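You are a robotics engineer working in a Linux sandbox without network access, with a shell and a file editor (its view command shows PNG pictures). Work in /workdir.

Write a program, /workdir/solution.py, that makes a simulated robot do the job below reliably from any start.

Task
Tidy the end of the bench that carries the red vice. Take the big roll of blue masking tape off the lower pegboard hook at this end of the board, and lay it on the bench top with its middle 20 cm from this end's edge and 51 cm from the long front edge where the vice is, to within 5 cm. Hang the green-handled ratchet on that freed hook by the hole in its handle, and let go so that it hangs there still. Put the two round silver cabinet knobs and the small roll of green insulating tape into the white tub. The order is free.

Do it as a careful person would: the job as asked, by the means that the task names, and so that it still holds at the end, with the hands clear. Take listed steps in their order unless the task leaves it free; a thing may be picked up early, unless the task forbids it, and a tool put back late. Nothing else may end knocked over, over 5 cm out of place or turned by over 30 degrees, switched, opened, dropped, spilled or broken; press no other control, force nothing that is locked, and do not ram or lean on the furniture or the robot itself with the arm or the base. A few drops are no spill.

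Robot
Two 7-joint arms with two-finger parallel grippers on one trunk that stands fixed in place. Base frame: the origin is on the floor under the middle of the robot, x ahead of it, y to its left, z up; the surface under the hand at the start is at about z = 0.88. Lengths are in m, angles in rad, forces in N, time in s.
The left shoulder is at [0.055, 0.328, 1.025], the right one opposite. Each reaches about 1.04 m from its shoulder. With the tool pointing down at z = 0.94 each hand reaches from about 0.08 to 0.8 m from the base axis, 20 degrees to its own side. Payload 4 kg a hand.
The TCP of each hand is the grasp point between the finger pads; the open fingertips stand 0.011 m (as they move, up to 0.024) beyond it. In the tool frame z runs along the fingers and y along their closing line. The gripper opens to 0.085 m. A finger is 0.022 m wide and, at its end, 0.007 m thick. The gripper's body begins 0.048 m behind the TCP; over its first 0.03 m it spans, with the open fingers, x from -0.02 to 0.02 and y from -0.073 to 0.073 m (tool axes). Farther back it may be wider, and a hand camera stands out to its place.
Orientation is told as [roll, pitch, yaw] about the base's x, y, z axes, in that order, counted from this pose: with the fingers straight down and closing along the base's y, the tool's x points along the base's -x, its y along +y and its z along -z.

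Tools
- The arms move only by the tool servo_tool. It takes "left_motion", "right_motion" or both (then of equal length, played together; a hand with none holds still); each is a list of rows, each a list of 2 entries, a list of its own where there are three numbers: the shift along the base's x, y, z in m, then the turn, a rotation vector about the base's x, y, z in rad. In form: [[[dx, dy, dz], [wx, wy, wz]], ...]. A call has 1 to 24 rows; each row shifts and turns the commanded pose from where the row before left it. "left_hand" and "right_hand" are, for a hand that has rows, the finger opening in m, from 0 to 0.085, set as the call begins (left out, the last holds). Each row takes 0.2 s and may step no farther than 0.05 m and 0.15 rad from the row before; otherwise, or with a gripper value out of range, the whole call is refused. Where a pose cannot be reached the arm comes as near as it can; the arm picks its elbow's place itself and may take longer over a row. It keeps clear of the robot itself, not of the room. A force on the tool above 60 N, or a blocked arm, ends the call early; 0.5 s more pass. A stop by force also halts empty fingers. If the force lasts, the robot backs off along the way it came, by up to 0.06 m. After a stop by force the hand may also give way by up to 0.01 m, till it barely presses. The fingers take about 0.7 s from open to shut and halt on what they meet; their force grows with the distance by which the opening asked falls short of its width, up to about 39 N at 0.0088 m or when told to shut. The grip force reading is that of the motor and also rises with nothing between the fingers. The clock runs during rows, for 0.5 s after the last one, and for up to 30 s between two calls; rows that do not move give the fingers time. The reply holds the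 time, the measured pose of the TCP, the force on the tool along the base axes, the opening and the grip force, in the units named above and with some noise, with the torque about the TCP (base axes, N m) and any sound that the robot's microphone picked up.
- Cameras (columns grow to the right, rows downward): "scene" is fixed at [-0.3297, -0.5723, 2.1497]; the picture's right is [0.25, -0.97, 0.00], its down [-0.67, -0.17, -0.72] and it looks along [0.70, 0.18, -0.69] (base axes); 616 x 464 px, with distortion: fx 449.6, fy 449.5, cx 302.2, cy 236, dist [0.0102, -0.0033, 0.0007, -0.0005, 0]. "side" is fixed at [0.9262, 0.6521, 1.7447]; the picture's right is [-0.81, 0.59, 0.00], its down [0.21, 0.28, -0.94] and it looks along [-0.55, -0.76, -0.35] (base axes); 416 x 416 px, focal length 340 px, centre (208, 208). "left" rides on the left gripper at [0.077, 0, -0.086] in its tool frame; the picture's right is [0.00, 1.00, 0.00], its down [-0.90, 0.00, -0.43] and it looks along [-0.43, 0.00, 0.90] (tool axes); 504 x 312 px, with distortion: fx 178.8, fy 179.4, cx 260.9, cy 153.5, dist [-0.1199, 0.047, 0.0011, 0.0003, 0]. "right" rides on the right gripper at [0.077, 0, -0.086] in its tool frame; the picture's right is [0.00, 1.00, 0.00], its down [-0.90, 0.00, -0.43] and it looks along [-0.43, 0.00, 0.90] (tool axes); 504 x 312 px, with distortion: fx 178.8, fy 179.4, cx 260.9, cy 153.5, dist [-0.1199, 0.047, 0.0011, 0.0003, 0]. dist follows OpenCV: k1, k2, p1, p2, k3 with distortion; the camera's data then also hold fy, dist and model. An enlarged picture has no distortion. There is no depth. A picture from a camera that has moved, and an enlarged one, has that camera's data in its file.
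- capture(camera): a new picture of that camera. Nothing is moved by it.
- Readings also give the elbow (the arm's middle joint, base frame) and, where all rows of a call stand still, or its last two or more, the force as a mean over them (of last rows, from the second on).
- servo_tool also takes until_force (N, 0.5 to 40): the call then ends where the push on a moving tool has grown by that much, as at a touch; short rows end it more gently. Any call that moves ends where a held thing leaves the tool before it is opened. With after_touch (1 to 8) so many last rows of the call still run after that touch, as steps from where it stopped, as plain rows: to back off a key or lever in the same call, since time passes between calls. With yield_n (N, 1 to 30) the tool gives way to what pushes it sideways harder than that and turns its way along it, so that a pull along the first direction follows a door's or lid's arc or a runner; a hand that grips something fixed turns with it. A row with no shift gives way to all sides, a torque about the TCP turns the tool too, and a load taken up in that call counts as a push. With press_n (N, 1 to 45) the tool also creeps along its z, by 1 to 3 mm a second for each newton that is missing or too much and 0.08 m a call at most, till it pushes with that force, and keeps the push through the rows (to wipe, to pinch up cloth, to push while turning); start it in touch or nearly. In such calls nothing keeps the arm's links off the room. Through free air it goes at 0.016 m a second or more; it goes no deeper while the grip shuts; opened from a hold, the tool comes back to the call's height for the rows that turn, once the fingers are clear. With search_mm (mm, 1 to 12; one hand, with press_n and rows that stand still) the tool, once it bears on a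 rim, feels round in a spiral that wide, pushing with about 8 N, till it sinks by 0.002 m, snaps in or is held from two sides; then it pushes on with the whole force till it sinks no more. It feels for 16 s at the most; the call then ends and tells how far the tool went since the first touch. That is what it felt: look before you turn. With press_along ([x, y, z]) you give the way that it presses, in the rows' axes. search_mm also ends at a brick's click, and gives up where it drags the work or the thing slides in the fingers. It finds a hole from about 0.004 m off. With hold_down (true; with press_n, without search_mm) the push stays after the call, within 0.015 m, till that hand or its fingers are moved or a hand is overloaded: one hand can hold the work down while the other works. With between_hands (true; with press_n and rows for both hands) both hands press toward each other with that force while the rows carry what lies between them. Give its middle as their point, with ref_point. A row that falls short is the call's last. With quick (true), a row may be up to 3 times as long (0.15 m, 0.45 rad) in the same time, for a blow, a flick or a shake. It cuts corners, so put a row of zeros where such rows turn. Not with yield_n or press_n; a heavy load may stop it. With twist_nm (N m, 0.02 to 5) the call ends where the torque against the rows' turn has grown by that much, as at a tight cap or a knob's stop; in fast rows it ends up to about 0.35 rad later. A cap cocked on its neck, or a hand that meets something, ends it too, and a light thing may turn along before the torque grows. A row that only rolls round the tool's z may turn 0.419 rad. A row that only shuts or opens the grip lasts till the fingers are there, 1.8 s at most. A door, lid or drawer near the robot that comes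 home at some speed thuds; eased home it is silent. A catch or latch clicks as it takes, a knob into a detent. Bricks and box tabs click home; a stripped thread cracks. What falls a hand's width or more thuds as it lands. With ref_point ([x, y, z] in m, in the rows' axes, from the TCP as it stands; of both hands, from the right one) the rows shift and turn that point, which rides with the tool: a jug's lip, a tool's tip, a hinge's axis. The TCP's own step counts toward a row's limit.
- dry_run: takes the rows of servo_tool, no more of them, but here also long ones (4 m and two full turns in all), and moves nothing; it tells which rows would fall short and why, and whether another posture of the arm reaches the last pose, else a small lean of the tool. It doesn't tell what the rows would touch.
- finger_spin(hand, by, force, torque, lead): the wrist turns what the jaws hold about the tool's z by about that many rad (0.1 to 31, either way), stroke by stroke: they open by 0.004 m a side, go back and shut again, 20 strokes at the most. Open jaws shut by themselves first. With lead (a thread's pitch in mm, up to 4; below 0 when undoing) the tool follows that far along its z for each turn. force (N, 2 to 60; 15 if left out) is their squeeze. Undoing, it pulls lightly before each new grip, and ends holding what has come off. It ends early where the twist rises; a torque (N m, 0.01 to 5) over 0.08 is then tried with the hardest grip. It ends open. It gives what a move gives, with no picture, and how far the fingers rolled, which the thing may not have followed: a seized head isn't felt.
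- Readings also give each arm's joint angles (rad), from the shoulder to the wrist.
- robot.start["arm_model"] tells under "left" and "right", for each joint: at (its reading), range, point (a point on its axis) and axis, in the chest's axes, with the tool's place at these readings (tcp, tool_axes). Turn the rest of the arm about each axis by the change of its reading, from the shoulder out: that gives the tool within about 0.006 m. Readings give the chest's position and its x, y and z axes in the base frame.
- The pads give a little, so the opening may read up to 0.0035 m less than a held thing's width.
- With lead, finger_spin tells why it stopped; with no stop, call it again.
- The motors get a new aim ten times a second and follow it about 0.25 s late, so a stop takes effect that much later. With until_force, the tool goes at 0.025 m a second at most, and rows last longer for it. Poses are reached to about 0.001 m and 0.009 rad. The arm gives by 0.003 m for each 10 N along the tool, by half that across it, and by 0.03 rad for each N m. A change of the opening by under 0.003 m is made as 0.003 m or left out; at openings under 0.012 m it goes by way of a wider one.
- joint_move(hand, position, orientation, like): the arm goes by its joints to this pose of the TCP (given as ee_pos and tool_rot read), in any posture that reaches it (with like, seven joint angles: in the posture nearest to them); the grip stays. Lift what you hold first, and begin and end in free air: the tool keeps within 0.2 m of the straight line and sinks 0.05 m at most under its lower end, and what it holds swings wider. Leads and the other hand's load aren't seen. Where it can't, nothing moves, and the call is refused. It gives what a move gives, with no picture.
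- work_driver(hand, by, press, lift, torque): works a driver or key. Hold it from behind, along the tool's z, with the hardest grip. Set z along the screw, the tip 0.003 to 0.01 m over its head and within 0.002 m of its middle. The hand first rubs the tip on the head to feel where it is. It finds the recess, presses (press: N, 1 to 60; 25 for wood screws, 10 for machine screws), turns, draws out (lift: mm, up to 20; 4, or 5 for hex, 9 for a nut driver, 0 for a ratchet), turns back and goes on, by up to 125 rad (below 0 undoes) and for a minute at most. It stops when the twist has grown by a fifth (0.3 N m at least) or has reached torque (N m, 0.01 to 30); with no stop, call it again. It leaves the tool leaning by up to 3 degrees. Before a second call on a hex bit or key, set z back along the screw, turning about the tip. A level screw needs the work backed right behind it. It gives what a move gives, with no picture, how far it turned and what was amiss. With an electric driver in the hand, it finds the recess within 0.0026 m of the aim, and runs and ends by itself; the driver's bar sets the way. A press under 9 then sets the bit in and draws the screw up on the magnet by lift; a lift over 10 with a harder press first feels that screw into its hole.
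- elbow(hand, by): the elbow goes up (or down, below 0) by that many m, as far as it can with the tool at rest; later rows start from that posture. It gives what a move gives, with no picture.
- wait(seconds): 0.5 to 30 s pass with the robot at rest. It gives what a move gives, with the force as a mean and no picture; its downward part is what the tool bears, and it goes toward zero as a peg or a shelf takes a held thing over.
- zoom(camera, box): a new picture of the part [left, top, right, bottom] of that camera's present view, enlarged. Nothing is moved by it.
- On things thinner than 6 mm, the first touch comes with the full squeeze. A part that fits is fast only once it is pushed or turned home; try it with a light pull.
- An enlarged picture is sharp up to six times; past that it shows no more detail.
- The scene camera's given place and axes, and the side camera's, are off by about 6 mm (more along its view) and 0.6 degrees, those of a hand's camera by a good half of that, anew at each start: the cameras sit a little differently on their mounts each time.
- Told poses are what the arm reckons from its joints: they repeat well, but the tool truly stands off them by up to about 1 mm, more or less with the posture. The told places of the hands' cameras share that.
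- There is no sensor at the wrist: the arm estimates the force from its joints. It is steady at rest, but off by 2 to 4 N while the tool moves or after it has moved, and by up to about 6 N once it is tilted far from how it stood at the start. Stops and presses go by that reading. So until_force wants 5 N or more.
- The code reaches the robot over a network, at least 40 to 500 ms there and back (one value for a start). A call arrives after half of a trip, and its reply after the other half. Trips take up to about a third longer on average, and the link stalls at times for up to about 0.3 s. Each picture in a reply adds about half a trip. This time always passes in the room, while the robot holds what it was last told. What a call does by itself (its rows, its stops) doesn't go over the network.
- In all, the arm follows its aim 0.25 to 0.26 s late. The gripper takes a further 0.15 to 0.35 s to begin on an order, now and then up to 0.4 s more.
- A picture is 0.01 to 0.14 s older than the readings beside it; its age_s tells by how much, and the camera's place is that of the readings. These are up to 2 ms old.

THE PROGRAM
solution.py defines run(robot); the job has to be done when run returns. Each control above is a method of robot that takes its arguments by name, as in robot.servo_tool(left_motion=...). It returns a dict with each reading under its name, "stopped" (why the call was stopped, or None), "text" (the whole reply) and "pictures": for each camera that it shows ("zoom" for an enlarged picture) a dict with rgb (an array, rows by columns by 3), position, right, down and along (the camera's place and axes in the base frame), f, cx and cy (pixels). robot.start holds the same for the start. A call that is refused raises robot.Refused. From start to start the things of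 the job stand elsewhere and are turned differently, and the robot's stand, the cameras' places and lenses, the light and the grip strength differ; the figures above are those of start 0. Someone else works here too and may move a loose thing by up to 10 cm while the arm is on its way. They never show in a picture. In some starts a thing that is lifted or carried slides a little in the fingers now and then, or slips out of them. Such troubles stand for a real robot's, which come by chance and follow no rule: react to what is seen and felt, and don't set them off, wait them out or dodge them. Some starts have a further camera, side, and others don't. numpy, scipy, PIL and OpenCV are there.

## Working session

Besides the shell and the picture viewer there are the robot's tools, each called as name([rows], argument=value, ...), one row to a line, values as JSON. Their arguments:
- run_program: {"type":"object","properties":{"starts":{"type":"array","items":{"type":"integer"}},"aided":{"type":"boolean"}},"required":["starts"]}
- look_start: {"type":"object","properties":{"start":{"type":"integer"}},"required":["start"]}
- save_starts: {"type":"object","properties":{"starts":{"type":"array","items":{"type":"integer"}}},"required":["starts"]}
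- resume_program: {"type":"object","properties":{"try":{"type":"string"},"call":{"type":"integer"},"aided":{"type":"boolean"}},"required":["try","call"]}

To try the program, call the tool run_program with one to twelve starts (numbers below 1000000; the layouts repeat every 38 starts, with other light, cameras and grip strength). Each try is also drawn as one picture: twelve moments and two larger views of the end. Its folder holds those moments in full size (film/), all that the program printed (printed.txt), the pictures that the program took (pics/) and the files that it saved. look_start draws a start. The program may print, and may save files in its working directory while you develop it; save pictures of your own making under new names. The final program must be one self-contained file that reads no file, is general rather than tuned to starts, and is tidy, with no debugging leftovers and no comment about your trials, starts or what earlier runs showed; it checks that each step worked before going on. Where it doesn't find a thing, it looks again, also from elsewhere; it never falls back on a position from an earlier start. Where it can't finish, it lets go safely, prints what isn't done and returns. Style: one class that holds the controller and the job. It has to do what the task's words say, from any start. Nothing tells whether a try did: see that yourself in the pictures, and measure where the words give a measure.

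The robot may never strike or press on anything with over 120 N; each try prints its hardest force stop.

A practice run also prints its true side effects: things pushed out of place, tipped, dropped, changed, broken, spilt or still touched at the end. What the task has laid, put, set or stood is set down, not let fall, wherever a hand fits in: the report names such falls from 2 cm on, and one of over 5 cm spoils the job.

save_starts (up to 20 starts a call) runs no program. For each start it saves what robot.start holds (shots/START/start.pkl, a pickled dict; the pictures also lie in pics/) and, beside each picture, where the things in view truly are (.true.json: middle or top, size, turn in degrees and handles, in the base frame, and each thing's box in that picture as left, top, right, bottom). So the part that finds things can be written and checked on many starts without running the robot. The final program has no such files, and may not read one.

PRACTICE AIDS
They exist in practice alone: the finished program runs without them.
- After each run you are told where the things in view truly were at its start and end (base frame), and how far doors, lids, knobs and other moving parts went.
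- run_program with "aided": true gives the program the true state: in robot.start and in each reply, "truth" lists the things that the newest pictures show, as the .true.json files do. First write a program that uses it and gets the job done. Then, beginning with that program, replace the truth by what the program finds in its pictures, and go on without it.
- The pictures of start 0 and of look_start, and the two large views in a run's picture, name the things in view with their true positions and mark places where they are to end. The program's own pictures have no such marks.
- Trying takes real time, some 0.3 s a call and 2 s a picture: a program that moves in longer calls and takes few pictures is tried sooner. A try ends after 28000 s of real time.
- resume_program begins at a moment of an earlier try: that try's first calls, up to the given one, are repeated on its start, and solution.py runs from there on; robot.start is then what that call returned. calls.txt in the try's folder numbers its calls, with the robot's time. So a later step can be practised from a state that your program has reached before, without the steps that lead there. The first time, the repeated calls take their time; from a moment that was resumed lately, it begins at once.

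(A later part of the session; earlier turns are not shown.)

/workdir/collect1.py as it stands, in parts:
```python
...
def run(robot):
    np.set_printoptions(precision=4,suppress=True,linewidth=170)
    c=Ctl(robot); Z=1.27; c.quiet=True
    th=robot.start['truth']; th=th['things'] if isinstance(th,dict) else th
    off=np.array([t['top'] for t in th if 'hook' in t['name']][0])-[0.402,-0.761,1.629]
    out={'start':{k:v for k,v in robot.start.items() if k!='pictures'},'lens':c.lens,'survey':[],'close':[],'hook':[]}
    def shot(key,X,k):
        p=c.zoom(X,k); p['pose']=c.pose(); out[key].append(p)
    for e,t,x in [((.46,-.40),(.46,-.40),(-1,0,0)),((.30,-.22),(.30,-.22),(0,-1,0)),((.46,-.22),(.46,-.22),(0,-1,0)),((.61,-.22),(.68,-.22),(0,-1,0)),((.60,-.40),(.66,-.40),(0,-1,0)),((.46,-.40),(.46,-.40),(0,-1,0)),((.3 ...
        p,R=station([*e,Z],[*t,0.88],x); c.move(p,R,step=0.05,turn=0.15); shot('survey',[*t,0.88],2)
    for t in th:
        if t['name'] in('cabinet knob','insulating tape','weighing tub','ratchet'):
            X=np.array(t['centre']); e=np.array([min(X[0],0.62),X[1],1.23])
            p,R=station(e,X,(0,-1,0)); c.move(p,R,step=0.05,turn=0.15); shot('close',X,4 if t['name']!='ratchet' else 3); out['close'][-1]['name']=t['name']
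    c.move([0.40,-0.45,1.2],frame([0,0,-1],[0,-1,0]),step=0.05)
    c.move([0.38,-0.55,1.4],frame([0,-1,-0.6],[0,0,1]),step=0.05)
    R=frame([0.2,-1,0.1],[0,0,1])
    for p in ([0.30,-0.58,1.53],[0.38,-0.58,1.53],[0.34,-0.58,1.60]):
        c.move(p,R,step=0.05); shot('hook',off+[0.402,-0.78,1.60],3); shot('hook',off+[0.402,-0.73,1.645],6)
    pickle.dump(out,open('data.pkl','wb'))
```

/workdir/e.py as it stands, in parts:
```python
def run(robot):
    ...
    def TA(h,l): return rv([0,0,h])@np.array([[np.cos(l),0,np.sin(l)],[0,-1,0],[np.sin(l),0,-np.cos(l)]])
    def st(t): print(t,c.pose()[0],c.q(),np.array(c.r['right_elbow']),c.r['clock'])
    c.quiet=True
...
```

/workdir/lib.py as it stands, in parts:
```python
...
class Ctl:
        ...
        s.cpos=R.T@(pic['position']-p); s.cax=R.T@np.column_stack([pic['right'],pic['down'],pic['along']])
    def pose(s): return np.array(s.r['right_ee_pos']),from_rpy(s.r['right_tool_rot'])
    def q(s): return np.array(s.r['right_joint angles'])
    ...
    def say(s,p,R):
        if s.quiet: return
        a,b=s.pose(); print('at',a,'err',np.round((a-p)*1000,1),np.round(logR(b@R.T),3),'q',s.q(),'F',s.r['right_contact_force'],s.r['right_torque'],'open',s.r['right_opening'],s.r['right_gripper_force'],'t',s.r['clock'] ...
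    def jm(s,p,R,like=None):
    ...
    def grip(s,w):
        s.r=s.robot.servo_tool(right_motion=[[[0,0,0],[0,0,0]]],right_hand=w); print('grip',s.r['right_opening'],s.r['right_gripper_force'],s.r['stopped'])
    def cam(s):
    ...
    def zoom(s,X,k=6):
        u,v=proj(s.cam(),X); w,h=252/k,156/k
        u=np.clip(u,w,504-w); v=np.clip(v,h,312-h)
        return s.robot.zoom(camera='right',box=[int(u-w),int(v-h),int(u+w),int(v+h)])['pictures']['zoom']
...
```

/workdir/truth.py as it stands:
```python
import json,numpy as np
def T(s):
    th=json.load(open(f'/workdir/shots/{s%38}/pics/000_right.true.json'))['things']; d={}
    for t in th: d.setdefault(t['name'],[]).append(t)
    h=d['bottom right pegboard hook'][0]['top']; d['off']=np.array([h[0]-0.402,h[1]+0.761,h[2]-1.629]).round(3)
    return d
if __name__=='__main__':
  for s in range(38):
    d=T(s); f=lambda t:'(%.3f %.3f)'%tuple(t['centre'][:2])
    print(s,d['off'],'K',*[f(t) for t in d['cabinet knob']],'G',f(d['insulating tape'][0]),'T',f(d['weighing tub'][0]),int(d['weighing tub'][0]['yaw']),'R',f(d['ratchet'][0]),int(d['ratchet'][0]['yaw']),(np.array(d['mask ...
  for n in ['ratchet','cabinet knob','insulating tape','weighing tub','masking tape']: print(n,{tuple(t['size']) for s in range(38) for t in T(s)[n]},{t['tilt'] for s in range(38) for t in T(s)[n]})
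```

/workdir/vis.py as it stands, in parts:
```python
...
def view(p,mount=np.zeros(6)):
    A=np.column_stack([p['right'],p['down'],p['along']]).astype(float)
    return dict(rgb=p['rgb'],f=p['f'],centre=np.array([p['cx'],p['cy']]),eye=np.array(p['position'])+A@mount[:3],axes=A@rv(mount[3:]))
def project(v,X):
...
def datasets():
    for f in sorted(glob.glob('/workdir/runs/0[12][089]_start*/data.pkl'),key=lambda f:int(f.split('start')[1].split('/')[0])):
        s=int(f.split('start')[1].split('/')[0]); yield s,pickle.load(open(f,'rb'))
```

```bash
cd /workdir
cat > main.py <<'EOF'
"""Tidies the end of the workbench with the right arm and its hand camera.

Poses are 4 x 4 matrices in the base frame. A thing's own frame lies in its underside. A solid is
(shape, low corner, high corner); its shape is 'box', or the axis 'x' or 'z' of a cylinder.
"""
import itertools
from collections import Counter

import cv2
import numpy as np
from numpy.linalg import inv, norm
from scipy.optimize import least_squares
from scipy.spatial.transform import Rotation

BENCH = 0.88
UP = np.array([0.0, 0.0, 1.0])
SHOULDER = np.array([0.055, -0.328, 1.025])
UPPER_ARM, FOREARM, WRIST = 0.421, 0.314, 0.31
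TO_BOARD = -np.pi / 2
HOVER = 0.10
TRIES = 5

# Measured from the corner where the bench top's end edge meets its front edge.
ROLL_GOAL = np.array([0.20, -0.51, 0.0])
HOOK_AREA = np.array([0.20, -0.672, 0.71])
FURNITURE = [
    ('box', (0.080, -0.172, 0.000), (0.200, 0.000, 0.015)),    # vice: foot, body, jaws, screw
    ('box', (0.105, -0.170, 0.000), (0.175, -0.065, 0.080)),
    ('box', (0.085, -0.068, 0.050), (0.195, 0.005, 0.140)),
    ('box', (0.060, 0.000, 0.010), (0.220, 0.140, 0.090)),
    ('box', (0.495, -0.400, 0.000), (0.645, -0.240, 0.055)),   # grinder: foot, rest, post, shield
    ('box', (0.400, -0.240, 0.092), (0.460, -0.204, 0.104)),
    ('box', (0.422, -0.230, 0.055), (0.438, -0.212, 0.100)),
    ('box', (0.393, -0.275, 0.190), (0.467, -0.242, 0.225)),
    ('x', (0.407, -0.415, 0.030), (0.453, -0.225, 0.220)),     # its near wheel, motor, far wheel
    ('x', (0.453, -0.382, 0.063), (0.687, -0.258, 0.187)),
    ('x', (0.680, -0.440, 0.005), (0.740, -0.200, 0.245)),
    ('box', (-0.100, -0.800, 0.000), (1.000, -0.700, 1.200)),  # wall and pegboard
]

SOLIDS = {
    'tape': [('z', (-0.031, -0.031, 0), (0.031, 0.031, 0.019))],
    'roll': [('z', (-0.056, -0.056, 0), (0.056, 0.056, 0.025))],
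    'knob': [('z', (-0.016, -0.016, 0), (0.016, 0.016, 0.011)),
             ('z', (-0.008, -0.008, 0.011), (0.008, 0.008, 0.025))],
    'tub': [('box', (-0.069, -0.055, 0), (-0.062, 0.055, 0.05)),
            ('box', (0.062, -0.055, 0), (0.069, 0.055, 0.05)),
            ('box', (-0.065, -0.055, 0), (0.065, -0.052, 0.05)),
            ('box', (-0.065, 0.052, 0), (0.065, 0.055, 0.05))],
    'ratchet': [('box', (-0.1, -0.0145, 0), (0.004, 0.0145, 0.022)),
                ('box', (0.004, -0.007, 0.005), (0.067, 0.007, 0.017)),
                ('z', (0.0665, -0.0165, 0), (0.0995, 0.0165, 0.032))],
}
TUB_FLOOR = 0.003
TUB_SPOTS = {'tape': [(0.025, 0), (0.025, 0.015), (0.012, 0.015)],
             'knob': [(0.041, 0.023), (0.033, 0.031), (0.041, 0), (0.018, 0.031), (0, 0.031), (0.018, 0)]}

# How things look: (cue, height, weight, outline, sizes). Outlines are 'band' (inner and outer
# radius), 'bar' (two ends and half width), 'rim' (half sides, outside, and thickness), and for
# edges 'circle' (centre and radius), 'sides' (two ends and half width) and 'frame' (half sides).
LOOKS = {
    'tape': [('green', 0.019, 1.0, 'band', (0.020, 0.030)),
             ('green', 0.019, -0.7, 'band', (0.012, 0.0195)),
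             ('green', 0.019, -0.3, 'band', (0.032, 0.036))],
    'roll': [('blue', 0.025, 1.0, 'band', (0.041, 0.056)),
             ('blue', 0.025, -0.6, 'band', (0.033, 0.041)),
             ('blue', 0.025, -0.4, 'band', (0.056, 0.064))],
    'knob': [('grey', 0.012, 0.3, 'band', (0, 0.015)),
             ('grey', 0.006, -0.2, 'band', (0.019, 0.024)),
             ('edge', 0.025, 0.45, 'circle', (0, 0.008)),
             ('edge', 0.007, 0.45, 'circle', (0, 0.0158))],
    'tub': [('pale', 0.05, 0.7, 'rim', (0.066, 0.055, 0.008)),
            ('pale', 0.05, -0.5, 'rim', (0.076, 0.062, 0.007)),
            ('edge', 0.05, 0.4, 'frame', (0.069, 0.055)),
            ('edge', 0.05, 0.2, 'frame', (0.062, 0.052))],
    'ratchet': [('green', 0.016, 0.25, 'bar', (-0.098, -0.083, 0.012)),
                ('green', 0.016, 0.35, 'bar', (-0.0215, 0.0035, 0.0105)),
                ('green', 0.016, -0.3, 'bar', (-0.078, -0.026, 0.02)),
                ('dark', 0.014, 0.3, 'bar', (-0.08, -0.025, 0.013)),
                ('edge', 0.011, 0.3, 'circle', (0.083, 0.0163)),
                ('edge', 0.011, 0.2, 'sides', (0.006, 0.06, 0.007))],
}
RADIUS = {'tape': 0.036, 'roll': 0.064, 'knob': 0.025, 'tub': 0.096, 'ratchet': 0.105}
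SYMMETRY = {'tub': np.pi, 'ratchet': 2 * np.pi}
MATCH = 0.5

# Finger openings: on the way in, the least and most while holding, and on letting go.
OPENINGS = {'tape': (0.030, 0.009, 0.023, 0.026), 'roll': (0.042, 0.012, 0.026, 0.036),
            'knob': (0.034, 0.008, 0.034, 0.023), 'ratchet': (0.040, 0.009, 0.021, 0.032)}


def unit(vector):
    return np.asarray(vector) / norm(vector, axis=-1, keepdims=True)


def ramp(value, start, end):
    return np.clip((value - start) / (end - start), 0, 1)


def wrap(angle):
    return (angle + np.pi) % (2 * np.pi) - np.pi


def pose(position=(0, 0, 0), turn=(0, 0, 0)):
    result = np.eye(4)
    result[:3, :3], result[:3, 3] = cv2.Rodrigues(np.array(turn, float))[0], position
    return result


def tool_pose(position, heading, lean=0.0, bank=0.0):
    """The hand with its camera toward heading and its fingers leaning that way from straight down."""
    result = pose(position)
    result[:3, :3] = Rotation.from_euler('ZXY', (heading, bank, -lean)).as_matrix() * (1, -1, -1)
    return result


def backed(tool, distance):
    return tool @ pose((0, 0, -distance))


def apply(frame, points):
    return np.asarray(points) @ np.swapaxes(frame[..., :3, :3], -1, -2) + frame[..., None, :3, 3]


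def turn_between(start, end):
    return Rotation.from_matrix(end[:3, :3] @ start[:3, :3].T).as_rotvec()


def bearing(position):
    return np.arctan2(position[1] - SHOULDER[1], position[0] - SHOULDER[0])


def tool_angles(tool):
    """Heading, lean and bank; the heading is counted so that it never passes the wrist's stop."""
    heading, bank, lean = Rotation.from_matrix(tool[:3, :3] * (1, -1, -1)).as_euler('ZXY')
    ahead = bearing(backed(tool, WRIST)[:3, 3])
    return np.array([ahead + wrap(heading - ahead), -lean, bank])


def way(*stops, step=0.045):
    """Poses a servo row apart that lead through the stops."""
    poses = []
    for start, end in zip(stops, stops[1:]):
        a, b = (np.r_[stop[:3, 3], tool_angles(stop)] for stop in (start, end))
        rows = 1 + int(max(norm((b - a)[:3]) / step, abs(b - a)[3:].sum() / 0.14))
        poses += [tool_pose(p[:3], *p[3:]) for p in np.linspace(a, b, rows + 1)[1:]]
    return poses


def skin(solids, spacing):
    """Points all over the solids' surfaces."""
    clouds = []
    for shape, low, high in solids:
        half = np.subtract(high, low) / 2
        points = np.array(list(itertools.product(
            *(np.linspace(-1, 1, 2 + int(2 * abs(h) / spacing)) for h in half))))
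        points = points[abs(points).max(1) == 1]
        if shape != 'box':
            across = np.arange(3) != 'xyz'.index(shape)
            square = points[:, across]
            points[:, across] *= (abs(square).max(1) / (norm(square, axis=1) + 1e-9))[:, None]
        clouds.append(low + half * (1 + points))
    return np.vstack(clouds)


def distance(points, solid):
    """Signed distance of each point from the solid."""
    shape, low, high = solid
    half = np.subtract(high, low, dtype=np.float32) / 2
    x, y, z = (abs(points[..., i] - (low[i] + half[i])) for i in range(3))
    if shape == 'x':
        beyond = x - half[0], np.hypot(y, z) - half[1]
    elif shape == 'z':
        beyond = np.hypot(x, y) - half[0], z - half[2]
    else:
        beyond = x - half[0], y - half[1], z - half[2]
    return np.sqrt(sum(np.maximum(b, 0) ** 2 for b in beyond)) + np.minimum(np.max(beyond, axis=0), 0)


def fingertip(opening):
    return np.interp(opening, (0.016, 0.05, 0.085), (0.024, 0.020, 0.011))


def fingers(opening):
    """The solids of both fingers in the tool's frame."""
    tip, pad = fingertip(opening), opening / 2
    parts = [(0.011, pad, pad + 0.0075, tip - 0.006, tip),
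             (0.011, pad, pad + 0.014, tip - 0.042, tip - 0.006),
             (0.020, pad, pad + 0.031, -0.06, tip - 0.043)]
    return [('box', (-x, side * inner, back), (x, side * outer, front))
            for x, inner, outer, back, front in parts for side in (-1, 1)]


def hand_points(opening):
    palm = [('box', (-0.02, -0.068, -0.095), (0.02, 0.068, -0.055)),
            ('box', (-0.054, -0.016, -0.122), (0.098, 0.016, -0.084)),
            ('box', (0.035, -0.046, -0.165), (0.077, 0.046, -0.137)),
            ('z', (-0.045, -0.045, -0.36), (0.045, 0.045, -0.085))]
    return np.vstack([skin(fingers(opening)[:4], 0.012), skin(fingers(opening)[4:], 0.021),
                      skin(palm, 0.032)])


def elbow_up(tool):
    """The highest place of the elbow for this pose of the tool, and that of the wrist."""
    wrist = backed(tool, WRIST)[:3, 3]
    span, along = norm(wrist - SHOULDER), unit(wrist - SHOULDER)
    cos = np.clip((UPPER_ARM ** 2 + span ** 2 - FOREARM ** 2) / (2 * UPPER_ARM * span), -1, 1)
    return SHOULDER + UPPER_ARM * (along * cos + unit(UP - along * along[2]) * np.sqrt(1 - cos ** 2)), wrist


def reachable(tool):
    elbow, wrist = elbow_up(tool)
    return (0.255 < norm(wrist - SHOULDER) < 0.72 and unit(wrist - elbow) @ tool[:3, 2] > np.cos(1.97)
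            and abs(tool_angles(tool)[0] - bearing(wrist)) < 2.5)


def project(view, points):
    local = (np.asarray(points) - view['camera'][:3, 3]) @ view['camera'][:3, :3]
    return view['centre'] + view['f'] * local[..., :2] / np.maximum(local[..., 2:], 1e-3)


def sample(view, image, points, outside=0.0):
    pixels = project(view, points).astype(np.float32)
    return cv2.remap(image, pixels[..., 0], pixels[..., 1], cv2.INTER_LINEAR, borderValue=(outside,) * 4)


def cue(colour, name, cell):
    """How well each cell of a map of log colours shows the cue; edges carry twice their direction."""
    r, g, b = np.moveaxis(colour, -1, 0)
    if name == 'green':
        return ramp(g - (r + b) / 2, 0.13, 0.28) * ramp(g - r, -0.15, 0)
    if name == 'blue':
        return ramp(b - np.maximum(r, g), 0, 0.3)
    if name == 'edge':
        slope = (cv2.Sobel(colour, cv2.CV_32F, 1, 0) + 1j * cv2.Sobel(colour, cv2.CV_32F, 0, 1)) / 8
        return (slope ** 2).sum(2) / ((abs(slope) ** 2).sum(2) + 0.6 * cell)
    neutral = ramp(r - b, 0.7, 0.45) * ramp(g - r, 0.1, 0)
    return neutral * {'grey': ramp(g - r, -0.5, -0.35), 'dark': ramp(g, 4.35, 3.95),
                      'pale': ramp(g, 3.7, 4.3)}[name]


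def template(outline, sizes, u, v, cell):
    """The outline's weight at the places u, v of the thing's frame."""
    def inside(depth):
        return ramp(depth, -cell / 2, cell / 2)

    def line(offset):
        return np.exp(-0.5 * (offset / max(0.0008, 0.6 * cell)) ** 2)

    a, b, c = (*sizes, 0)[:3]
    if outline == 'band':
        return inside(np.minimum(np.hypot(u, v) - a, b - np.hypot(u, v)))
    if outline == 'bar':
        return inside(np.minimum(u - a, b - u)) * inside(c - abs(v))
    if outline == 'rim':
        depth = np.minimum(a - abs(u), b - abs(v))
        return inside(np.minimum(depth, c - depth))
    if outline == 'circle':
        return line(np.hypot(u - a, v) - b) * np.exp(2j * np.arctan2(v, u - a))
    if outline == 'sides':
        return -line(abs(v) - c) * inside(np.minimum(u - a, b - u))
    return line(abs(u) - a) * inside(b - abs(v)) - line(abs(v) - b) * inside(a - abs(u))


class BenchJob:
    """The controller and the job. A step that goes wrong raises RuntimeError and is taken up anew."""

    def __init__(self, robot):
        self.robot = robot
        self.reading = robot.start
        self.aim = self.tool()
        self.opening = self.reading['right_opening']
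        self.lens = robot.start['pictures']['right']
        self.lens_pose = inv(self.aim) @ self.camera_pose(self.lens)
        self.mount = np.eye(4)      # the camera's true pose in its told one
        self.cast = np.zeros(3)     # its colour cast
        self.corner = None          # of the bench top
        self.things = []            # (kind, pose) of what lies on the bench
        self.in_tub = []            # (kind, pose in the tub's frame)
        self.held = None            # (kind, the tool's pose in the thing's frame)
        self.roll_down = False
        self.hung = False

    # ---------------------------------------------------------------- motion

    def tool(self):
        result = pose(self.reading['right_ee_pos'])
        result[:3, :3] = Rotation.from_euler('xyz', self.reading['right_tool_rot']).as_matrix() * (-1, 1, -1)
        return result

    def follow(self, poses, opening=None, touch=None):
        """Servos through the poses; tells whether a touch of that many newtons ended the way."""
        options = {} if touch is None else {'until_force': touch}
        if opening is not None:
            self.opening = options['right_hand'] = float(opening)
        for first in range(0, len(poses), 24):
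            part = [self.aim] + poses[first:first + 24]
            rows = [[(b - a)[:3, 3].tolist(), turn_between(a, b).tolist()] for a, b in zip(part, part[1:])]
            self.reading = self.robot.servo_tool(right_motion=rows, **options)
            stopped = self.reading['stopped']
            self.aim = self.tool() if stopped else part[-1]
            if self.held and (self.reading['right_opening'] < 0.004 or 'left the tool' in (stopped or '')):
                kind, self.held = self.held[0], None
                raise RuntimeError(f'the {kind} slipped from the fingers')
            if stopped and touch is None:
                raise RuntimeError(f'the arm was stopped: {stopped}')
            if stopped:
                return True
        return False

    def move(self, *stops, step=0.045, opening=None, touch=None):
        return self.follow(way(self.aim, *stops, step=step), opening, touch)

    def set_fingers(self, opening):
        self.follow([self.aim], opening)
        return self.reading['right_opening']

    def travel(self, target, opening=None):
        """Goes to the pose through free air, as low over the bench as its things allow."""
        def lifted(tool, height, slant):
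            rise = max(0, height - tool[2, 3])
            steep = slant and tool[2, 2] < -0.8
            return backed(tool, -rise / tool[2, 2]) if steep else pose(rise * UP) @ tool

        points = self.body(self.opening if opening is None else opening, self.held)
        routes = []
        for height, slant in itertools.product(np.arange(BENCH + 0.1, BENCH + 0.33, 0.03), (True, False)):
            stops = [self.aim, lifted(self.aim, height, slant), lifted(target, height, slant), target]
            poses = way(*stops, step=0.02)
            gaps = self.gaps(np.array(poses), points, self.obstacles()).min(1)
            wanted = min(0.025, 0.9 * gaps[0], 0.9 * gaps[-1])
            routes.append((max(0, wanted - gaps.min()) + 0.0005 * sum(not reachable(p) for p in poses), stops))
            if routes[-1][0] == 0:
                break
        self.move(*min(routes, key=lambda route: route[0])[1][1:], opening=opening)
        sag = elbow_up(self.aim)[0][2] - self.reading['right_elbow'][2]
        if sag > 0.05:
            self.reading = self.robot.elbow(hand='right', by=float(sag))

    def unwind(self):
        """Brings the arm into its elbow-up posture, high over the middle of the work."""
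        home = tool_pose((0.42, -0.38, BENCH + 0.28), TO_BOARD)
        if self.corner is not None:
            self.travel(home)
        ahead = float(bearing(home[:3, 3]))
        self.reading = self.robot.joint_move(
            hand='right', position=home[:3, 3].tolist(),
            orientation=Rotation.from_matrix(home[:3, :3] * (-1, 1, -1)).as_euler('xyz').tolist(),
            like=[ahead, 0.2, 0, 1.4, 0, 1.6, TO_BOARD - ahead])
        self.aim = self.tool()

    # ---------------------------------------------------------------- sight

    @staticmethod
    def camera_pose(picture):
        result = np.eye(4)
        result[:3] = np.column_stack([picture[key] for key in ('right', 'down', 'along', 'position')])
        return result

    def look(self, target, zoom):
        """An enlarged picture of the hand's camera around the target."""
        lens = self.lens
        local = apply(inv(self.tool() @ self.lens_pose @ self.mount), [target])
        matrix = np.array([[lens['f'], 0, lens['cx']], [0, lens['fy'], lens['cy']], [0, 0, 1.0]])
        pixel = cv2.projectPoints(local, np.zeros(3), np.zeros(3), matrix, np.array(lens['dist'], float))[0]
        size = np.array(lens['rgb'].shape[1::-1])
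        half = size // (2 * zoom)
        middle = np.clip(pixel.ravel(), half, size - half).astype(int)
        box = np.r_[middle - half, middle + half].astype(int).tolist()
        picture = self.robot.zoom(camera='right', box=box)['pictures']['zoom']
        cover = [(self.tool(), solid) for solid in fingers(self.reading['right_opening'])]
        if self.held:
            cover += [(self.tool() @ inv(self.held[1]), solid) for solid in SOLIDS[self.held[0]]]
        return self.view_of(picture, cover)

    def view_of(self, picture, cover):
        told = self.camera_pose(picture)
        return {'rgb': picture['rgb'], 'f': picture['f'], 'centre': np.array([picture['cx'], picture['cy']]),
                'told': told, 'camera': told @ self.mount, 'cover': cover}

    def colours(self, view, blur=0.7):
        smooth = cv2.GaussianBlur(view['rgb'].astype(np.float32), (0, 0), blur)
        return (np.log(smooth + 6) - self.cast).astype(np.float32)

    def uncovered(self, view):
        """One where neither the hand, its load nor the furniture stands in the picture."""
        mask = np.ones(view['rgb'].shape[:2], np.float32)
        for frame, solid in view['cover'] + [(pose(self.corner), solid) for solid in FURNITURE[:-1]]:
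            points = apply(frame, skin([solid], 0.03))
            points = points[apply(inv(view['camera']), points)[:, 2] > 0.02]
            if len(points) > 2:
                cv2.fillConvexPoly(mask, cv2.convexHull(project(view, points).astype(np.int32)), 0)
        return cv2.erode(mask, np.ones((7, 7)))

    def match(self, views, kind, frame, span, cell, angles=(0.0,), count=1):
        """The best (score, pose) pairs of a thing lying in the frame's xy plane, within span of its origin."""
        margin = int(np.ceil(RADIUS[kind] / cell))
        nx, ny = (int(np.ceil(s / cell)) + margin for s in np.broadcast_to(span, 2))
        x, y = np.meshgrid(np.arange(-nx, nx + 1) * cell, np.arange(-ny, ny + 1) * cell)
        maps = {layer[:2]: [0, 0] for layer in LOOKS[kind]}
        for view in views:
            pixel = norm(view['camera'][:3, 3] - frame[:3, 3]) / view['f']
            colours, mask = self.colours(view, max(0.7, 0.35 * cell / pixel)), self.uncovered(view)
            for (name, height), sums in maps.items():
                points = apply(frame, np.dstack([x, y, np.full_like(x, height)]))
                facing = (unit(points - view['camera'][:3, 3]) @ frame[:3, 2]) ** 12
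                weight = facing * cv2.erode(sample(view, mask, points), np.ones((3, 3)))
                sums[0] += weight * cue(sample(view, colours, points), name, cell)
                sums[1] += weight

        def correlate(image, kernel):
            full = cv2.filter2D(image.astype(np.float32), -1, kernel.astype(np.float32))
            return full[margin:-margin, margin:-margin]

        near = np.s_[ny - margin:ny + margin + 1, nx - margin:nx + margin + 1]
        scores = []
        for angle in angles:
            spun = (x[near] + 1j * y[near]) * np.exp(-1j * angle)
            scores.append(0)
            for name, height, share, outline, sizes in LOOKS[kind]:
                total, weight = maps[name, height]
                mean, kernel = total / (weight + 1e-4), template(outline, sizes, spun.real, spun.imag, cell)
                if name == 'edge':
                    kernel = kernel * np.exp(2j * angle)
                fit = correlate(mean.real, kernel.real) + (name == 'edge' and correlate(mean.imag, kernel.imag))
                seen = correlate(weight / (weight + 1e-4), abs(kernel))
                scores[-1] += share * fit / np.maximum(seen, 0.6 * abs(kernel).sum())
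        best, which = np.max(scores, axis=0), np.argmax(scores, axis=0)
        x, y = x[margin:-margin, margin:-margin], y[margin:-margin, margin:-margin]
        found = []
        for _ in range(count):
            at = np.unravel_index(best.argmax(), best.shape)
            found.append((best[at], frame @ pose((x[at], y[at], 0), angles[which[at]] * UP)))
            best[np.hypot(x - x[at], y - y[at]) < 0.028] = -1
        return found

    def refine(self, views, kind, guess, span=0.012):
        """The score and the exact pose of a thing that lies about at the guess."""
        if kind not in SYMMETRY:
            return self.match(views, kind, guess, span, 0.001)[0]
        guess = self.match(views, kind, guess, span, 0.002, np.arange(-3, 4) * 0.04)[0][1]
        return self.match(views, kind, guess, 0.002, 0.001, np.arange(-2, 3) * 0.012)[0]

    def station(self, eye, target, heading=TO_BOARD):
        """The tool's pose that shows the target from eye, in the part of the picture that is free of the hand."""
        along = pose(turn=-heading * UP)[:3, :3] @ unit(np.subtract(target, eye))
        lean, bank = np.arcsin(along[0]) + 0.14, np.arctan2(along[1], -along[2])
        return tool_pose(eye, heading, lean, bank) @ pose(-self.lens_pose[:3, 3])

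    def calibrate(self, views):
        """Finds how the camera sits on its mount, and its colour cast, from the wood of the bench top."""
        def on_bench(view, pixels, mount):
            camera = view['told'] @ mount
            rays = np.c_[(pixels - view['centre']) / view['f'], np.ones(len(pixels))] @ camera[:3, :3].T
            return camera[:2, 3] + rays[:, :2] * (BENCH - camera[2, 3]) / rays[:, 2:]

        def mismatch(error):
            mount = pose(error[:3], error[3:])
            return np.concatenate([(on_bench(a, p, mount) - on_bench(b, q, mount)).ravel()
                                   for a, p, b, q in pairs])

        sift, matcher = cv2.SIFT_create(600, contrastThreshold=0.008), cv2.BFMatcher(crossCheck=True)
        features, pairs = [], []
        for view in views:
            keys, codes = sift.detectAndCompute(cv2.GaussianBlur(view['rgb'][..., 0], (0, 0), 0.8), None)
            if len(keys) > 5:
                features.append((view, np.array([key.pt for key in keys]), codes))
        for (a, p, a_codes), (b, q, b_codes) in itertools.combinations(features, 2):
            i, j = np.array([(m.queryIdx, m.trainIdx) for m in matcher.match(a_codes, b_codes)]).T
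            near = norm(on_bench(a, p[i], self.mount) - on_bench(b, q[j], self.mount), axis=1) < 0.025
            if near.sum() > 5:
                pairs.append((a, p[i[near]], b, q[j[near]]))
        if len(pairs) < len(views):
            raise RuntimeError('the bench top is not seen well enough')
        error = np.zeros(6)
        for scale in (0.004, 0.0015, 0.0007):
            error = least_squares(mismatch, error, loss='cauchy', f_scale=scale, x_scale=0.003).x
        self.mount = pose(error[:3], error[3:])
        for view in views:
            view['camera'] = view['told'] @ self.mount
        pixels = np.log(np.vstack([view['rgb'][::4, ::4].reshape(-1, 3) for view in views]) + 6.0)
        warmth = pixels[:, 0] - pixels[:, 2]
        wood = pixels[(warmth > np.median(warmth)) & (pixels[:, 0] > np.median(pixels[:, 0]))]
        self.cast = np.median(wood - wood[:, :1], axis=0) - (0, -0.36, -0.82)

    def find_corner(self, views):
        """The bench top's corner, from the lines where its wood ends."""
        x, y = np.meshgrid(np.arange(0, 0.8, 0.002), np.arange(-0.65, 0.1, 0.002))
        points = np.dstack([x, y, np.full_like(x, BENCH)])
        wood = np.array([sample(view, self.colours(view) @ np.float32((2, 0, -1)), points, np.nan)
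                         for view in views])

        def edge(steps):
            mean = np.nansum(np.clip(steps, -0.3, 0.3), axis=0) / np.maximum(np.isfinite(steps).sum(0), 1)
            strength = np.convolve(mean.mean(0), np.ones(3) / 3, 'same')
            if strength.max() < 0.1:
                raise RuntimeError("the bench's edges are not found")
            return strength.argmax()

        end = edge((wood[:, :, 3:] - wood[:, :, :-3])[:, 25:240])
        front = edge((wood[:, :-3] - wood[:, 3:])[:, :, end + 105:end + 230].swapaxes(1, 2))
        return np.array([x[0, end] + 0.003, y[front, 0] + 0.003, BENCH])

    def find_things(self, views):
        """What lies on the bench, outside the tub."""
        middle, span = pose(self.corner + (0.33, -0.34, 0)), (0.34, 0.35)
        things = []
        for kind, wanted in self.expected().items():
            angles = np.arange(0, SYMMETRY.get(kind, 0.01), 0.1)
            cell = 0.002 if kind == 'knob' else 0.004
            rough = self.match(views, kind, middle, span, cell, angles, 8 if kind == 'knob' else 2)
            fits = [self.refine(views, kind, place, 0.006) for _, place in rough
                    if not any(self.overlap(kind, place, *thing) for thing in things)]
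            for score, place in sorted(fits, key=lambda fit: -fit[0]):
                if score > MATCH and wanted > 0 and not any(self.overlap(kind, place, *t) for t in things):
                    things.append((kind, place))
                    wanted -= 1
        return things

    def expected(self):
        counts = Counter(tub=1, ratchet=int(not self.hung), roll=int(self.roll_down), tape=1, knob=2)
        return counts - Counter(kind for kind, _ in self.in_tub + [self.held or ('', None)])

    @staticmethod
    def overlap(kind, place, other, other_place):
        """Whether a find is only a part of another thing, or of what the tub holds."""
        local = apply(inv(other_place) @ place, [(0, 0, 0.008)])
        if other == 'tub':
            return (abs(local[0, :2]) < (0.075, 0.061)).all()
        return min(distance(local, solid)[0] for solid in SOLIDS[other]) < 0.008

    def survey(self):
        """Looks over the whole end of the bench and notes where its things lie."""
        stations = [(0.46, -0.40, 0, 0, 1.0), (0.46, -0.22, 0, 0, TO_BOARD), (0.30, -0.22, 0, 0, TO_BOARD),
                    (0.30, -0.40, 0, 0, TO_BOARD), (0.30, -0.58, 0, -0.06, TO_BOARD),
                    (0.44, -0.57, 0.02, -0.07, TO_BOARD), (0.56, -0.55, 0.06, -0.08, TO_BOARD),
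                    (0.60, -0.40, 0.06, 0, TO_BOARD), (0.61, -0.22, 0.07, 0, TO_BOARD),
                    (0.46, -0.40, 0, 0, TO_BOARD)]
        views = []
        for x, y, dx, dy, heading in stations:
            target = (x + dx, y + dy, BENCH)
            (self.move if views or self.corner is None else self.travel)(
                self.station((x, y, BENCH + 0.39), target, heading))
            views.append(self.look(target, 2))
        if self.corner is None:
            self.calibrate(views)
            self.corner = self.find_corner(views)
        self.things = self.find_things(views)

    # ---------------------------------------------------------------- planning

    def places(self, kind):
        return [place for other, place in self.things if other == kind]

    def obstacles(self, but=None):
        """(pose, solid) of the furniture and of all known things, but for the one at this pose."""
        things = self.things + [(kind, tub @ spot) for tub in self.places('tub') for kind, spot in self.in_tub]
        return ([(pose(self.corner), solid) for solid in FURNITURE]
                + [(place, solid) for kind, place in things if place is not but for solid in SOLIDS[kind]])

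    @staticmethod
    def body(opening, held=None):
        """Points of the hand and its load, in the tool's frame."""
        load = [apply(inv(held[1]), skin(SOLIDS[held[0]], 0.012))] if held else []
        return np.vstack([hand_points(opening)] + load)

    @staticmethod
    def gaps(tools, points, obstacles):
        """The room between the points, carried to each pose, and each obstacle."""
        points = points.astype(np.float32)
        return np.array([distance(apply((inv(frame) @ tools).astype(np.float32), points), solid).min(-1)
                         for frame, solid in obstacles]).T

    @staticmethod
    def holds(kind):
        """The ways to hold a thing, as poses of the tool in its frame."""
        leans, grips = {
            'tape': ((0, 0.2, -0.2), [(0, 0.022, 0.005, 0), (0, -0.022, 0.005, 0)]),
            'roll': ((0.3, 0), [(0, 0.047, 0.005, 0), (0, -0.047, 0.005, 0)]),
            'knob': ((0, 0.25, -0.25, 0.5, -0.5), [(0, 0, 0.014, 0)]),
            'ratchet': ((0, 0.3, -0.3), [(0.0275, 0, 0.0035, 0), (0.0275, 0, 0.0035, np.pi)]),
        }[kind]
        return [backed(tool_pose((x, y, z + 0.011 * abs(np.sin(lean))), heading, lean), 0.024)
                @ pose((-0.008 * np.sin(lean) * (kind != 'knob'), 0, 0))
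                for lean in leans for x, y, z, heading in grips]

    @staticmethod
    def turned(place, count=24):
        return [place @ pose(turn=angle * UP) for angle in np.arange(count) * 2 * np.pi / count]

    def rank(self, places, hold, points, obstacles, extra=0.0):
        """(cost, place) of the best place to reach with this hold, or None if there is no room."""
        extra = np.broadcast_to(extra, len(places))
        usable = [i for i, place in enumerate(places)
                  if reachable(place @ hold) and reachable(backed(place @ hold, HOVER))]
        if not usable:
            return None
        tools = np.array([places[i] @ hold for i in usable])
        reach = np.array([distance(apply(inv(frame), tools[:, :3, 3]), solid).min() for frame, solid in obstacles])
        near = [obstacle for obstacle, apart in zip(obstacles, reach) if apart < 0.3]
        gaps = np.min([self.gaps(backed(tools, back), points, near) for back in (0, 0.02, 0.05, HOVER)], axis=0)
        twist = np.array([tool_angles(tool)[0] - bearing(tool[:3, 3]) + 0.8 for tool in tools])
        costs = (np.exp(-np.maximum(gaps, -0.02) / 0.004).sum(1) + 0.02 * twist ** 2 + 0.3 * (1 + tools[:, 2, 2])
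                 + extra[usable])
        best = costs.argmin()
        return (costs[best], places[usable[best]]) if gaps[best].min() > -0.002 else None

    def destinations(self, kind):
        """The poses where a thing of this kind may be set down, and what speaks against each."""
        if kind in TUB_SPOTS:
            spots = sorted({(a * x, b * y) for x, y in TUB_SPOTS[kind] for a in (-1, 1) for b in (-1, 1)})
            options = [(tub @ pose((x, y, TUB_FLOOR)), -8 * np.hypot(x, y))
                       for tub in self.places('tub') for x, y in spots]
        else:
            shifts = itertools.product((-0.024, -0.012, 0, 0.012, 0.024), repeat=2)
            options = [(pose(self.corner + ROLL_GOAL + (x, y, 0)), 12 * np.hypot(x, y)) for x, y in shifts]
        pairs = [(turned, cost) for place, cost in options for turned in self.turned(place, 16)]
        return [place for place, _ in pairs], [cost for _, cost in pairs]

    def plan_put(self, kind, hold, destinations, source=None):
        points = self.body(OPENINGS[kind][3], (kind, hold))
        return self.rank(destinations[0], hold, points, self.obstacles(source), destinations[1])

    def plan_pick(self, kind, place, hold):
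        stances = [place] if kind in SYMMETRY else self.turned(place)
        return self.rank(stances, hold, self.body(OPENINGS[kind][0]), self.obstacles(place))

    def plan_move(self, kind, place, destinations):
        """The hold, and the thing's pose to go with it, that leave most room at both ends."""
        plans = []
        for hold in self.holds(kind):
            pick = self.plan_pick(kind, place, hold)
            put = pick and self.plan_put(kind, hold, destinations, place)
            if put:
                plans.append((pick[0] + put[0], hold, pick[1]))
        if not plans:
            raise RuntimeError(f'there is no room to move the {kind}')
        return min(plans, key=lambda plan: plan[0])[1:]
EOF
cat > off1.py <<'EOF'
import sys,time,pickle,glob
from main import *
from truth import T
from vis import datasets
NAME={'tape':'insulating tape','knob':'cabinet knob','tub':'weighing tub','ratchet':'ratchet'}
class R: pass
def job(s):
    r=R(); r.start=pickle.load(open(f'shots/{s}/start.pkl','rb')); return BenchJob(r)
def err(t,kind,P):
    e=min((np.r_[P[:2,3]-x['centre'][:2],(np.degrees(np.arctan2(P[1,0],P[0,0]))-x['yaw']+90)%180-90] for x in t[NAME[kind]]),key=lambda e:norm(e[:2]))
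    return '%.1f'%(norm(e[:2])*1000)+('/%.0f'%e[2] if kind in SYMMETRY else '')
if __name__=='__main__':
  for s,d in datasets():
    t0=time.time(); j=job(s); t=T(s); V=[j.view_of(p,[]) for p in d['survey']]
    j.calibrate(V); j.corner=j.find_corner(V); txt='%d corner %s'%(s,((j.corner-[.2,-.11,.88]-t['off'])[:2]*1000).round(0))
    ref=j.refine; log=[]
    def refine(v,k,g,span=0.012):
        r=ref(v,k,g,span); log.append((k,r)); return r
    j.refine=refine; th=j.find_things(V)
    for k in NAME: txt+=' '+k+' '+' '.join('%.2f(%s)'%(sc,err(t,k,P))+('*' if any(P is q for _,q in th) else '') for sc,P in sorted([r for kk,r in log if kk==k],key=lambda r:-r[0])[:3])
    print(txt,'%.0fs'%(time.time()-t0))
EOF
python3 off1.py
```

```text
0 corner [1. 1.] tape 0.92(1.0)* 0.22(49.4) knob 0.89(1.0)* 0.75(1.4)* 0.50(502.7) tub 1.11(1.4/-0)* 0.63(19.1/1) ratchet 1.06(1.7/1)* 0.72(104.3/3) 19s
1 corner [ 1. -1.] tape 0.90(1.0)* 0.21(50.2) knob 0.92(0.0)* 0.86(1.0)* 0.50(481.0) tub 1.12(0.3/-0)* 0.63(20.6/0) ratchet 1.09(0.6/-0)* 0.70(100.0/4) 18s
2 corner [ 1. -1.] tape 0.89(1.4)* knob 0.87(1.0)* 0.78(1.0)* 0.51(400.2) tub 1.09(1.5/-0)* 0.76(20.1/-0) ratchet 1.07(1.3/0)* 0.74(103.7/7) 21s
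3 corner [-1. -1.] tape 0.84(1.4)* 0.18(211.7) knob 0.89(1.0)* 0.79(1.4)* 0.52(433.0) tub 1.13(1.0/-0)* 0.82(29.0/-0) ratchet 0.96(0.9/0)* 0.67(105.5/2) 20s
4 corner [-1. -1.] tape 0.87(1.0)* 0.12(50.0) knob 0.81(0.0)* 0.74(1.0)* 0.52(549.7) tub 1.10(0.1/-0)* 0.69(30.1/-1) ratchet 1.09(0.2/-1)* 0.70(101.0/0) 12s
5 corner [-1. -1.] tape 0.89(1.4)* 0.13(48.4) knob 0.91(1.4)* 0.82(1.4)* 0.48(528.9) tub 1.08(0.7/-0)* 0.65(21.8/0) ratchet 1.08(1.8/1)* 0.70(103.0/2) 13s
7 corner [1. 1.] tape 0.87(1.0)* knob 0.88(1.0)* 0.79(1.0)* 0.50(379.8) tub 1.06(1.2/-0)* 0.64(19.0/1) ratchet 1.13(0.1/-1)* 0.69(101.1/-0) 13s
8 corner [1. 1.] tape 0.88(0.0)* 0.13(49.7) knob 0.80(1.0)* 0.65(1.0)* 0.46(365.8) tub 1.08(0.5/-0)* 0.70(21.7/-0) ratchet 1.12(1.3/-0)* 0.74(99.3/-3) 13s
10 corner [ 1. -1.] tape 0.89(1.0)* knob 0.85(1.0)* 0.69(1.0)* 0.41(195.6) tub 1.09(1.0/-0)* 0.55(21.3/0) ratchet 1.11(1.0/-1)* 0.69(99.9/-3) 11s
12 corner [ 1. -1.] tape 0.88(0.0)* knob 0.90(1.0)* 0.76(1.0)* 0.45(421.5) tub 1.10(1.0/0)* 0.73(22.1/-0) ratchet 1.01(0.8/-0)* 0.63(100.1/1) 10s
13 corner [ 1. -1.] tape 0.91(1.4)* 0.16(407.8) knob 0.92(1.0)* 0.87(1.0)* 0.50(331.9) tub 1.12(0.0/0)* 0.68(19.0/1) ratchet 1.08(0.8/-0)* 0.63(103.6/-1) 10sTraceback (most recent call last):
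  File "/workdir/off1.py", line 15, in <module>
    j.calibrate(V); j.corner=j.find_corner(V); txt='%d corner %s'%(s,((j.corner-[.2,-.11,.88]-t['off'])[:2]*1000).round(0))
                             ~~~~~~~~~~~~~^^^
  File "/workdir/main.py", line 501, in find_corner
    front = edge((wood[:, :-3] - wood[:, 3:])[:, :, end + 105:end + 230].swapaxes(1, 2))
  File "/workdir/main.py", line 497, in edge
    raise RuntimeError("the bench's edges are not found")
RuntimeError: the bench's edges are not found
```

```bash
cd /workdir && cat > t.py <<'EOF'
from off1 import *
out=[]
for s,d in datasets():
    if s not in (15,8): continue
    j=job(s); V=[j.view_of(p,[]) for p in d['survey']]; j.calibrate(V)
    x, y = np.meshgrid(np.arange(0, 0.9, 0.002), np.arange(0.1,-0.8, -0.002)); P=np.dstack([x, y, np.full_like(x, BENCH)])
    S=np.array([sample(v,v['rgb'].astype(np.float32),P,np.nan) for v in V]); out.append(np.nan_to_num(np.nanmean(S,0))[...,::-1].astype('uint8'))
cv2.imwrite('view/a.png',np.hstack(out))
EOF
python3 t.py 2>/dev/null
```

```text
(no output)
```

View /workdir/view/a.png

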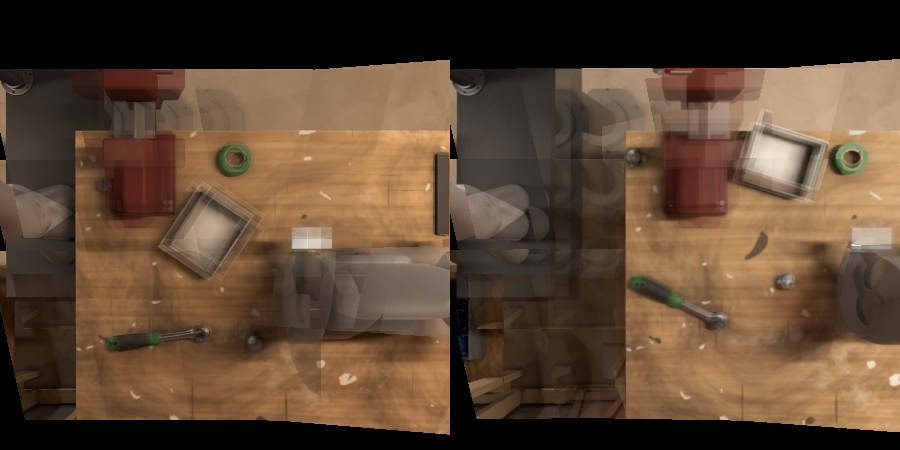

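```bash
cd /workdir && python3 - <<'EOF'
s=open('main.py').read()
a=s.index("        x, y = np.meshgrid(np.arange(0, 0.8, 0.002)"); b=s.index("    def find_things")
s=s[:a]+'''        x, y = np.meshgrid(np.arange(0, 0.9, 0.002), np.arange(-0.65, 0.05, 0.002))
        points = np.dstack([x, y, np.full_like(x, BENCH)])
        maps = np.array([sample(view, self.colours(view), points, np.nan) for view in views])
        wood, warm = maps @ (2, 0, -1), maps @ (2, 0, -2)

        def edge(steps):
            mean = np.nansum(np.clip(steps, -0.3, 0.3), axis=0) / np.maximum(np.isfinite(steps).sum(0), 1)
            strength = np.convolve(mean.mean(0), np.ones(3) / 3, 'same')
            if strength.max() < 0.08:
                raise RuntimeError("the bench's edges are not found")
            return strength.argmax()

        end = edge((wood[:, :, 3:] - wood[:, :, :-3])[:, 25:240, :250])
        front = edge((warm[:, :-3] - warm[:, 3:])[:, :, end + 105:].swapaxes(1, 2))
        return np.array([x[0, end] + 0.003, y[front, 0] + 0.003, BENCH])

'''+s[b:]
s=s.replace("MATCH = 0.5\n","MATCH = {'tape': 0.5, 'roll': 0.5, 'knob': 0.55, 'tub': 0.8, 'ratchet': 0.78}\n")
s=s.replace("score > MATCH and","score > MATCH[kind] and")
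open('main.py','w').write(s)
EOF
cat > t.py <<'EOF'
from off1 import *
import main
for s,d in datasets():
    j=job(s); V=[j.view_of(p,[]) for p in d['survey']]; j.calibrate(V); t=T(s)
    o=np.convolve; L=[]
    def cv(*a): r=o(*a); i=r.argmax(); L.append((r[i].round(2),np.delete(r,range(max(i-4,0),min(i+5,len(r)))).max().round(2))); return r
    np.convolve=cv; c=j.find_corner(V); np.convolve=o
    print(s,((c-[.2,-.11,.88]-t['off'])[:2]*1000).round(0),np.array(L).ravel())
EOF
python3 t.py
cat > off2.py <<'EOF'
from off1 import *
def world(s):
    j=job(s%38); t=T(s); j.corner=np.array([.2,-.11,.88])+t['off']
    j.things=[(k,pose((*x['centre'][:2],BENCH),np.radians(x['yaw'])*UP*(k in SYMMETRY))) for k in NAME for x in t[NAME[k]]]
    return j
def mingap(j,tool,pts,obs): return min(j.gaps(backed(tool,b)[None],pts,obs).min() for b in (0,.01,.02,.035,.05,.075,.1))*1000
if __name__=='__main__':
  for s in map(int,sys.argv[1:]) if sys.argv[1:] else range(38):
    j=world(s); t0=time.time(); txt=str(s)
    for kind in ('tape','knob','knob'):
        place=j.places(kind)[0]
        try: hold,st=j.plan_move(kind,place,j.destinations(kind))
        except RuntimeError as e: txt+=' | '+str(e); j.things=[x for x in j.things if x[1] is not place]; continue
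        g1=mingap(j,st@hold,j.body(OPENINGS[kind][0]),j.obstacles(place))
        j.things=[x for x in j.things if x[1] is not place]
        _,dst=j.plan_put(kind,hold,j.destinations(kind)); g2=mingap(j,dst@hold,j.body(OPENINGS[kind][3],(kind,hold)),j.obstacles())
        spot=inv(j.places('tub')[0])@dst; j.in_tub.append((kind,spot))
        txt+=' | l%d h%d>%d g %.0f %.0f (%d %d)'%(np.degrees(tool_angles(st@hold)[1]),np.degrees(tool_angles(st@hold)[0]),np.degrees(tool_angles(dst@hold)[0]),g1,g2,*(spot[:2,3]*1000).round())
    print(txt,'%.0fs'%(time.time()-t0),flush=True)
EOF
python3 off2.py 0 18 20 22 26 3 15 10 13
```

```text
0 [1. 1.] [0.29 0.06 0.22 0.1 ]
1 [ 1. -1.] [0.3  0.04 0.22 0.06]
2 [ 1. -1.] [0.3  0.07 0.19 0.09]
3 [-1. -1.] [0.3  0.07 0.23 0.11]
4 [-1. -1.] [0.3  0.05 0.22 0.06]
5 [-1. -1.] [0.3  0.04 0.2  0.07]
7 [ 1. -1.] [0.3  0.05 0.12 0.09]
8 [1. 1.] [0.3  0.04 0.24 0.06]
10 [ 1. -1.] [0.3  0.08 0.24 0.08]
12 [ 1. -1.] [0.3  0.08 0.24 0.07]
13 [ 1. -1.] [0.3  0.05 0.22 0.1 ]
15 [ 1. -1.] [0.25 0.1  0.14 0.1 ]
17 [-1. -1.] [0.3  0.05 0.24 0.09]
20 [-1.  1.] [0.29 0.06 0.23 0.05]
22 [-1. -1.] [0.3  0.05 0.23 0.06]
0 | l11 h-90>5 g 14 6 (-25 0) | l0 h14>-84 g 14 6 (41 0) | l0 h-60>6 g 40 0 (18 -31) 5s
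18 | l-11 h-30>82 g 35 2 (-12 -15) | l0 h-45>15 g 35 1 (-33 31) | l-28 h-75>83 g 72 -4 (33 -31) 4s
20 | l11 h-90>11 g 15 2 (-12 15) | l-14 h-120>102 g 20 -0 (33 31) | l28 h-104>11 g 34 -3 (-33 -31) 4s
22 | l-11 h-75>76 g 32 6 (-25 0) | l0 h-120>9 g 13 6 (41 0) | l0 h-15>99 g 18 0 (18 31) 3s
26 | l-11 h90>9 g -6 6 (-25 0) | l0 h-60>100 g 50 6 (41 0) | l0 h0>10 g 12 0 (18 -31) 5s
3 | l11 h29>-89 g 22 6 (25 0) | l28 h119>0 g 16 6 (-41 0) | l0 h-90>-89 g 131 0 (-18 -31) 3s
15 | l11 h-15>-84 g 34 6 (25 0) | l-14 h-120>-39 g 22 3 (-41 0) | l0 h-104>-107 g 21 0 (-18 -31) 4s
10 | l0 h-30>3 g 43 6 (-25 0) | l-28 h-150>-86 g 16 6 (41 0) | l0 h-90>3 g 9 0 (18 31) 5s
13 | l0 h-59>-90 g 57 6 (-25 0) | l28 h-75>0 g 12 6 (41 0) | l0 h-90>-90 g 89 0 (18 -31) 4s
```

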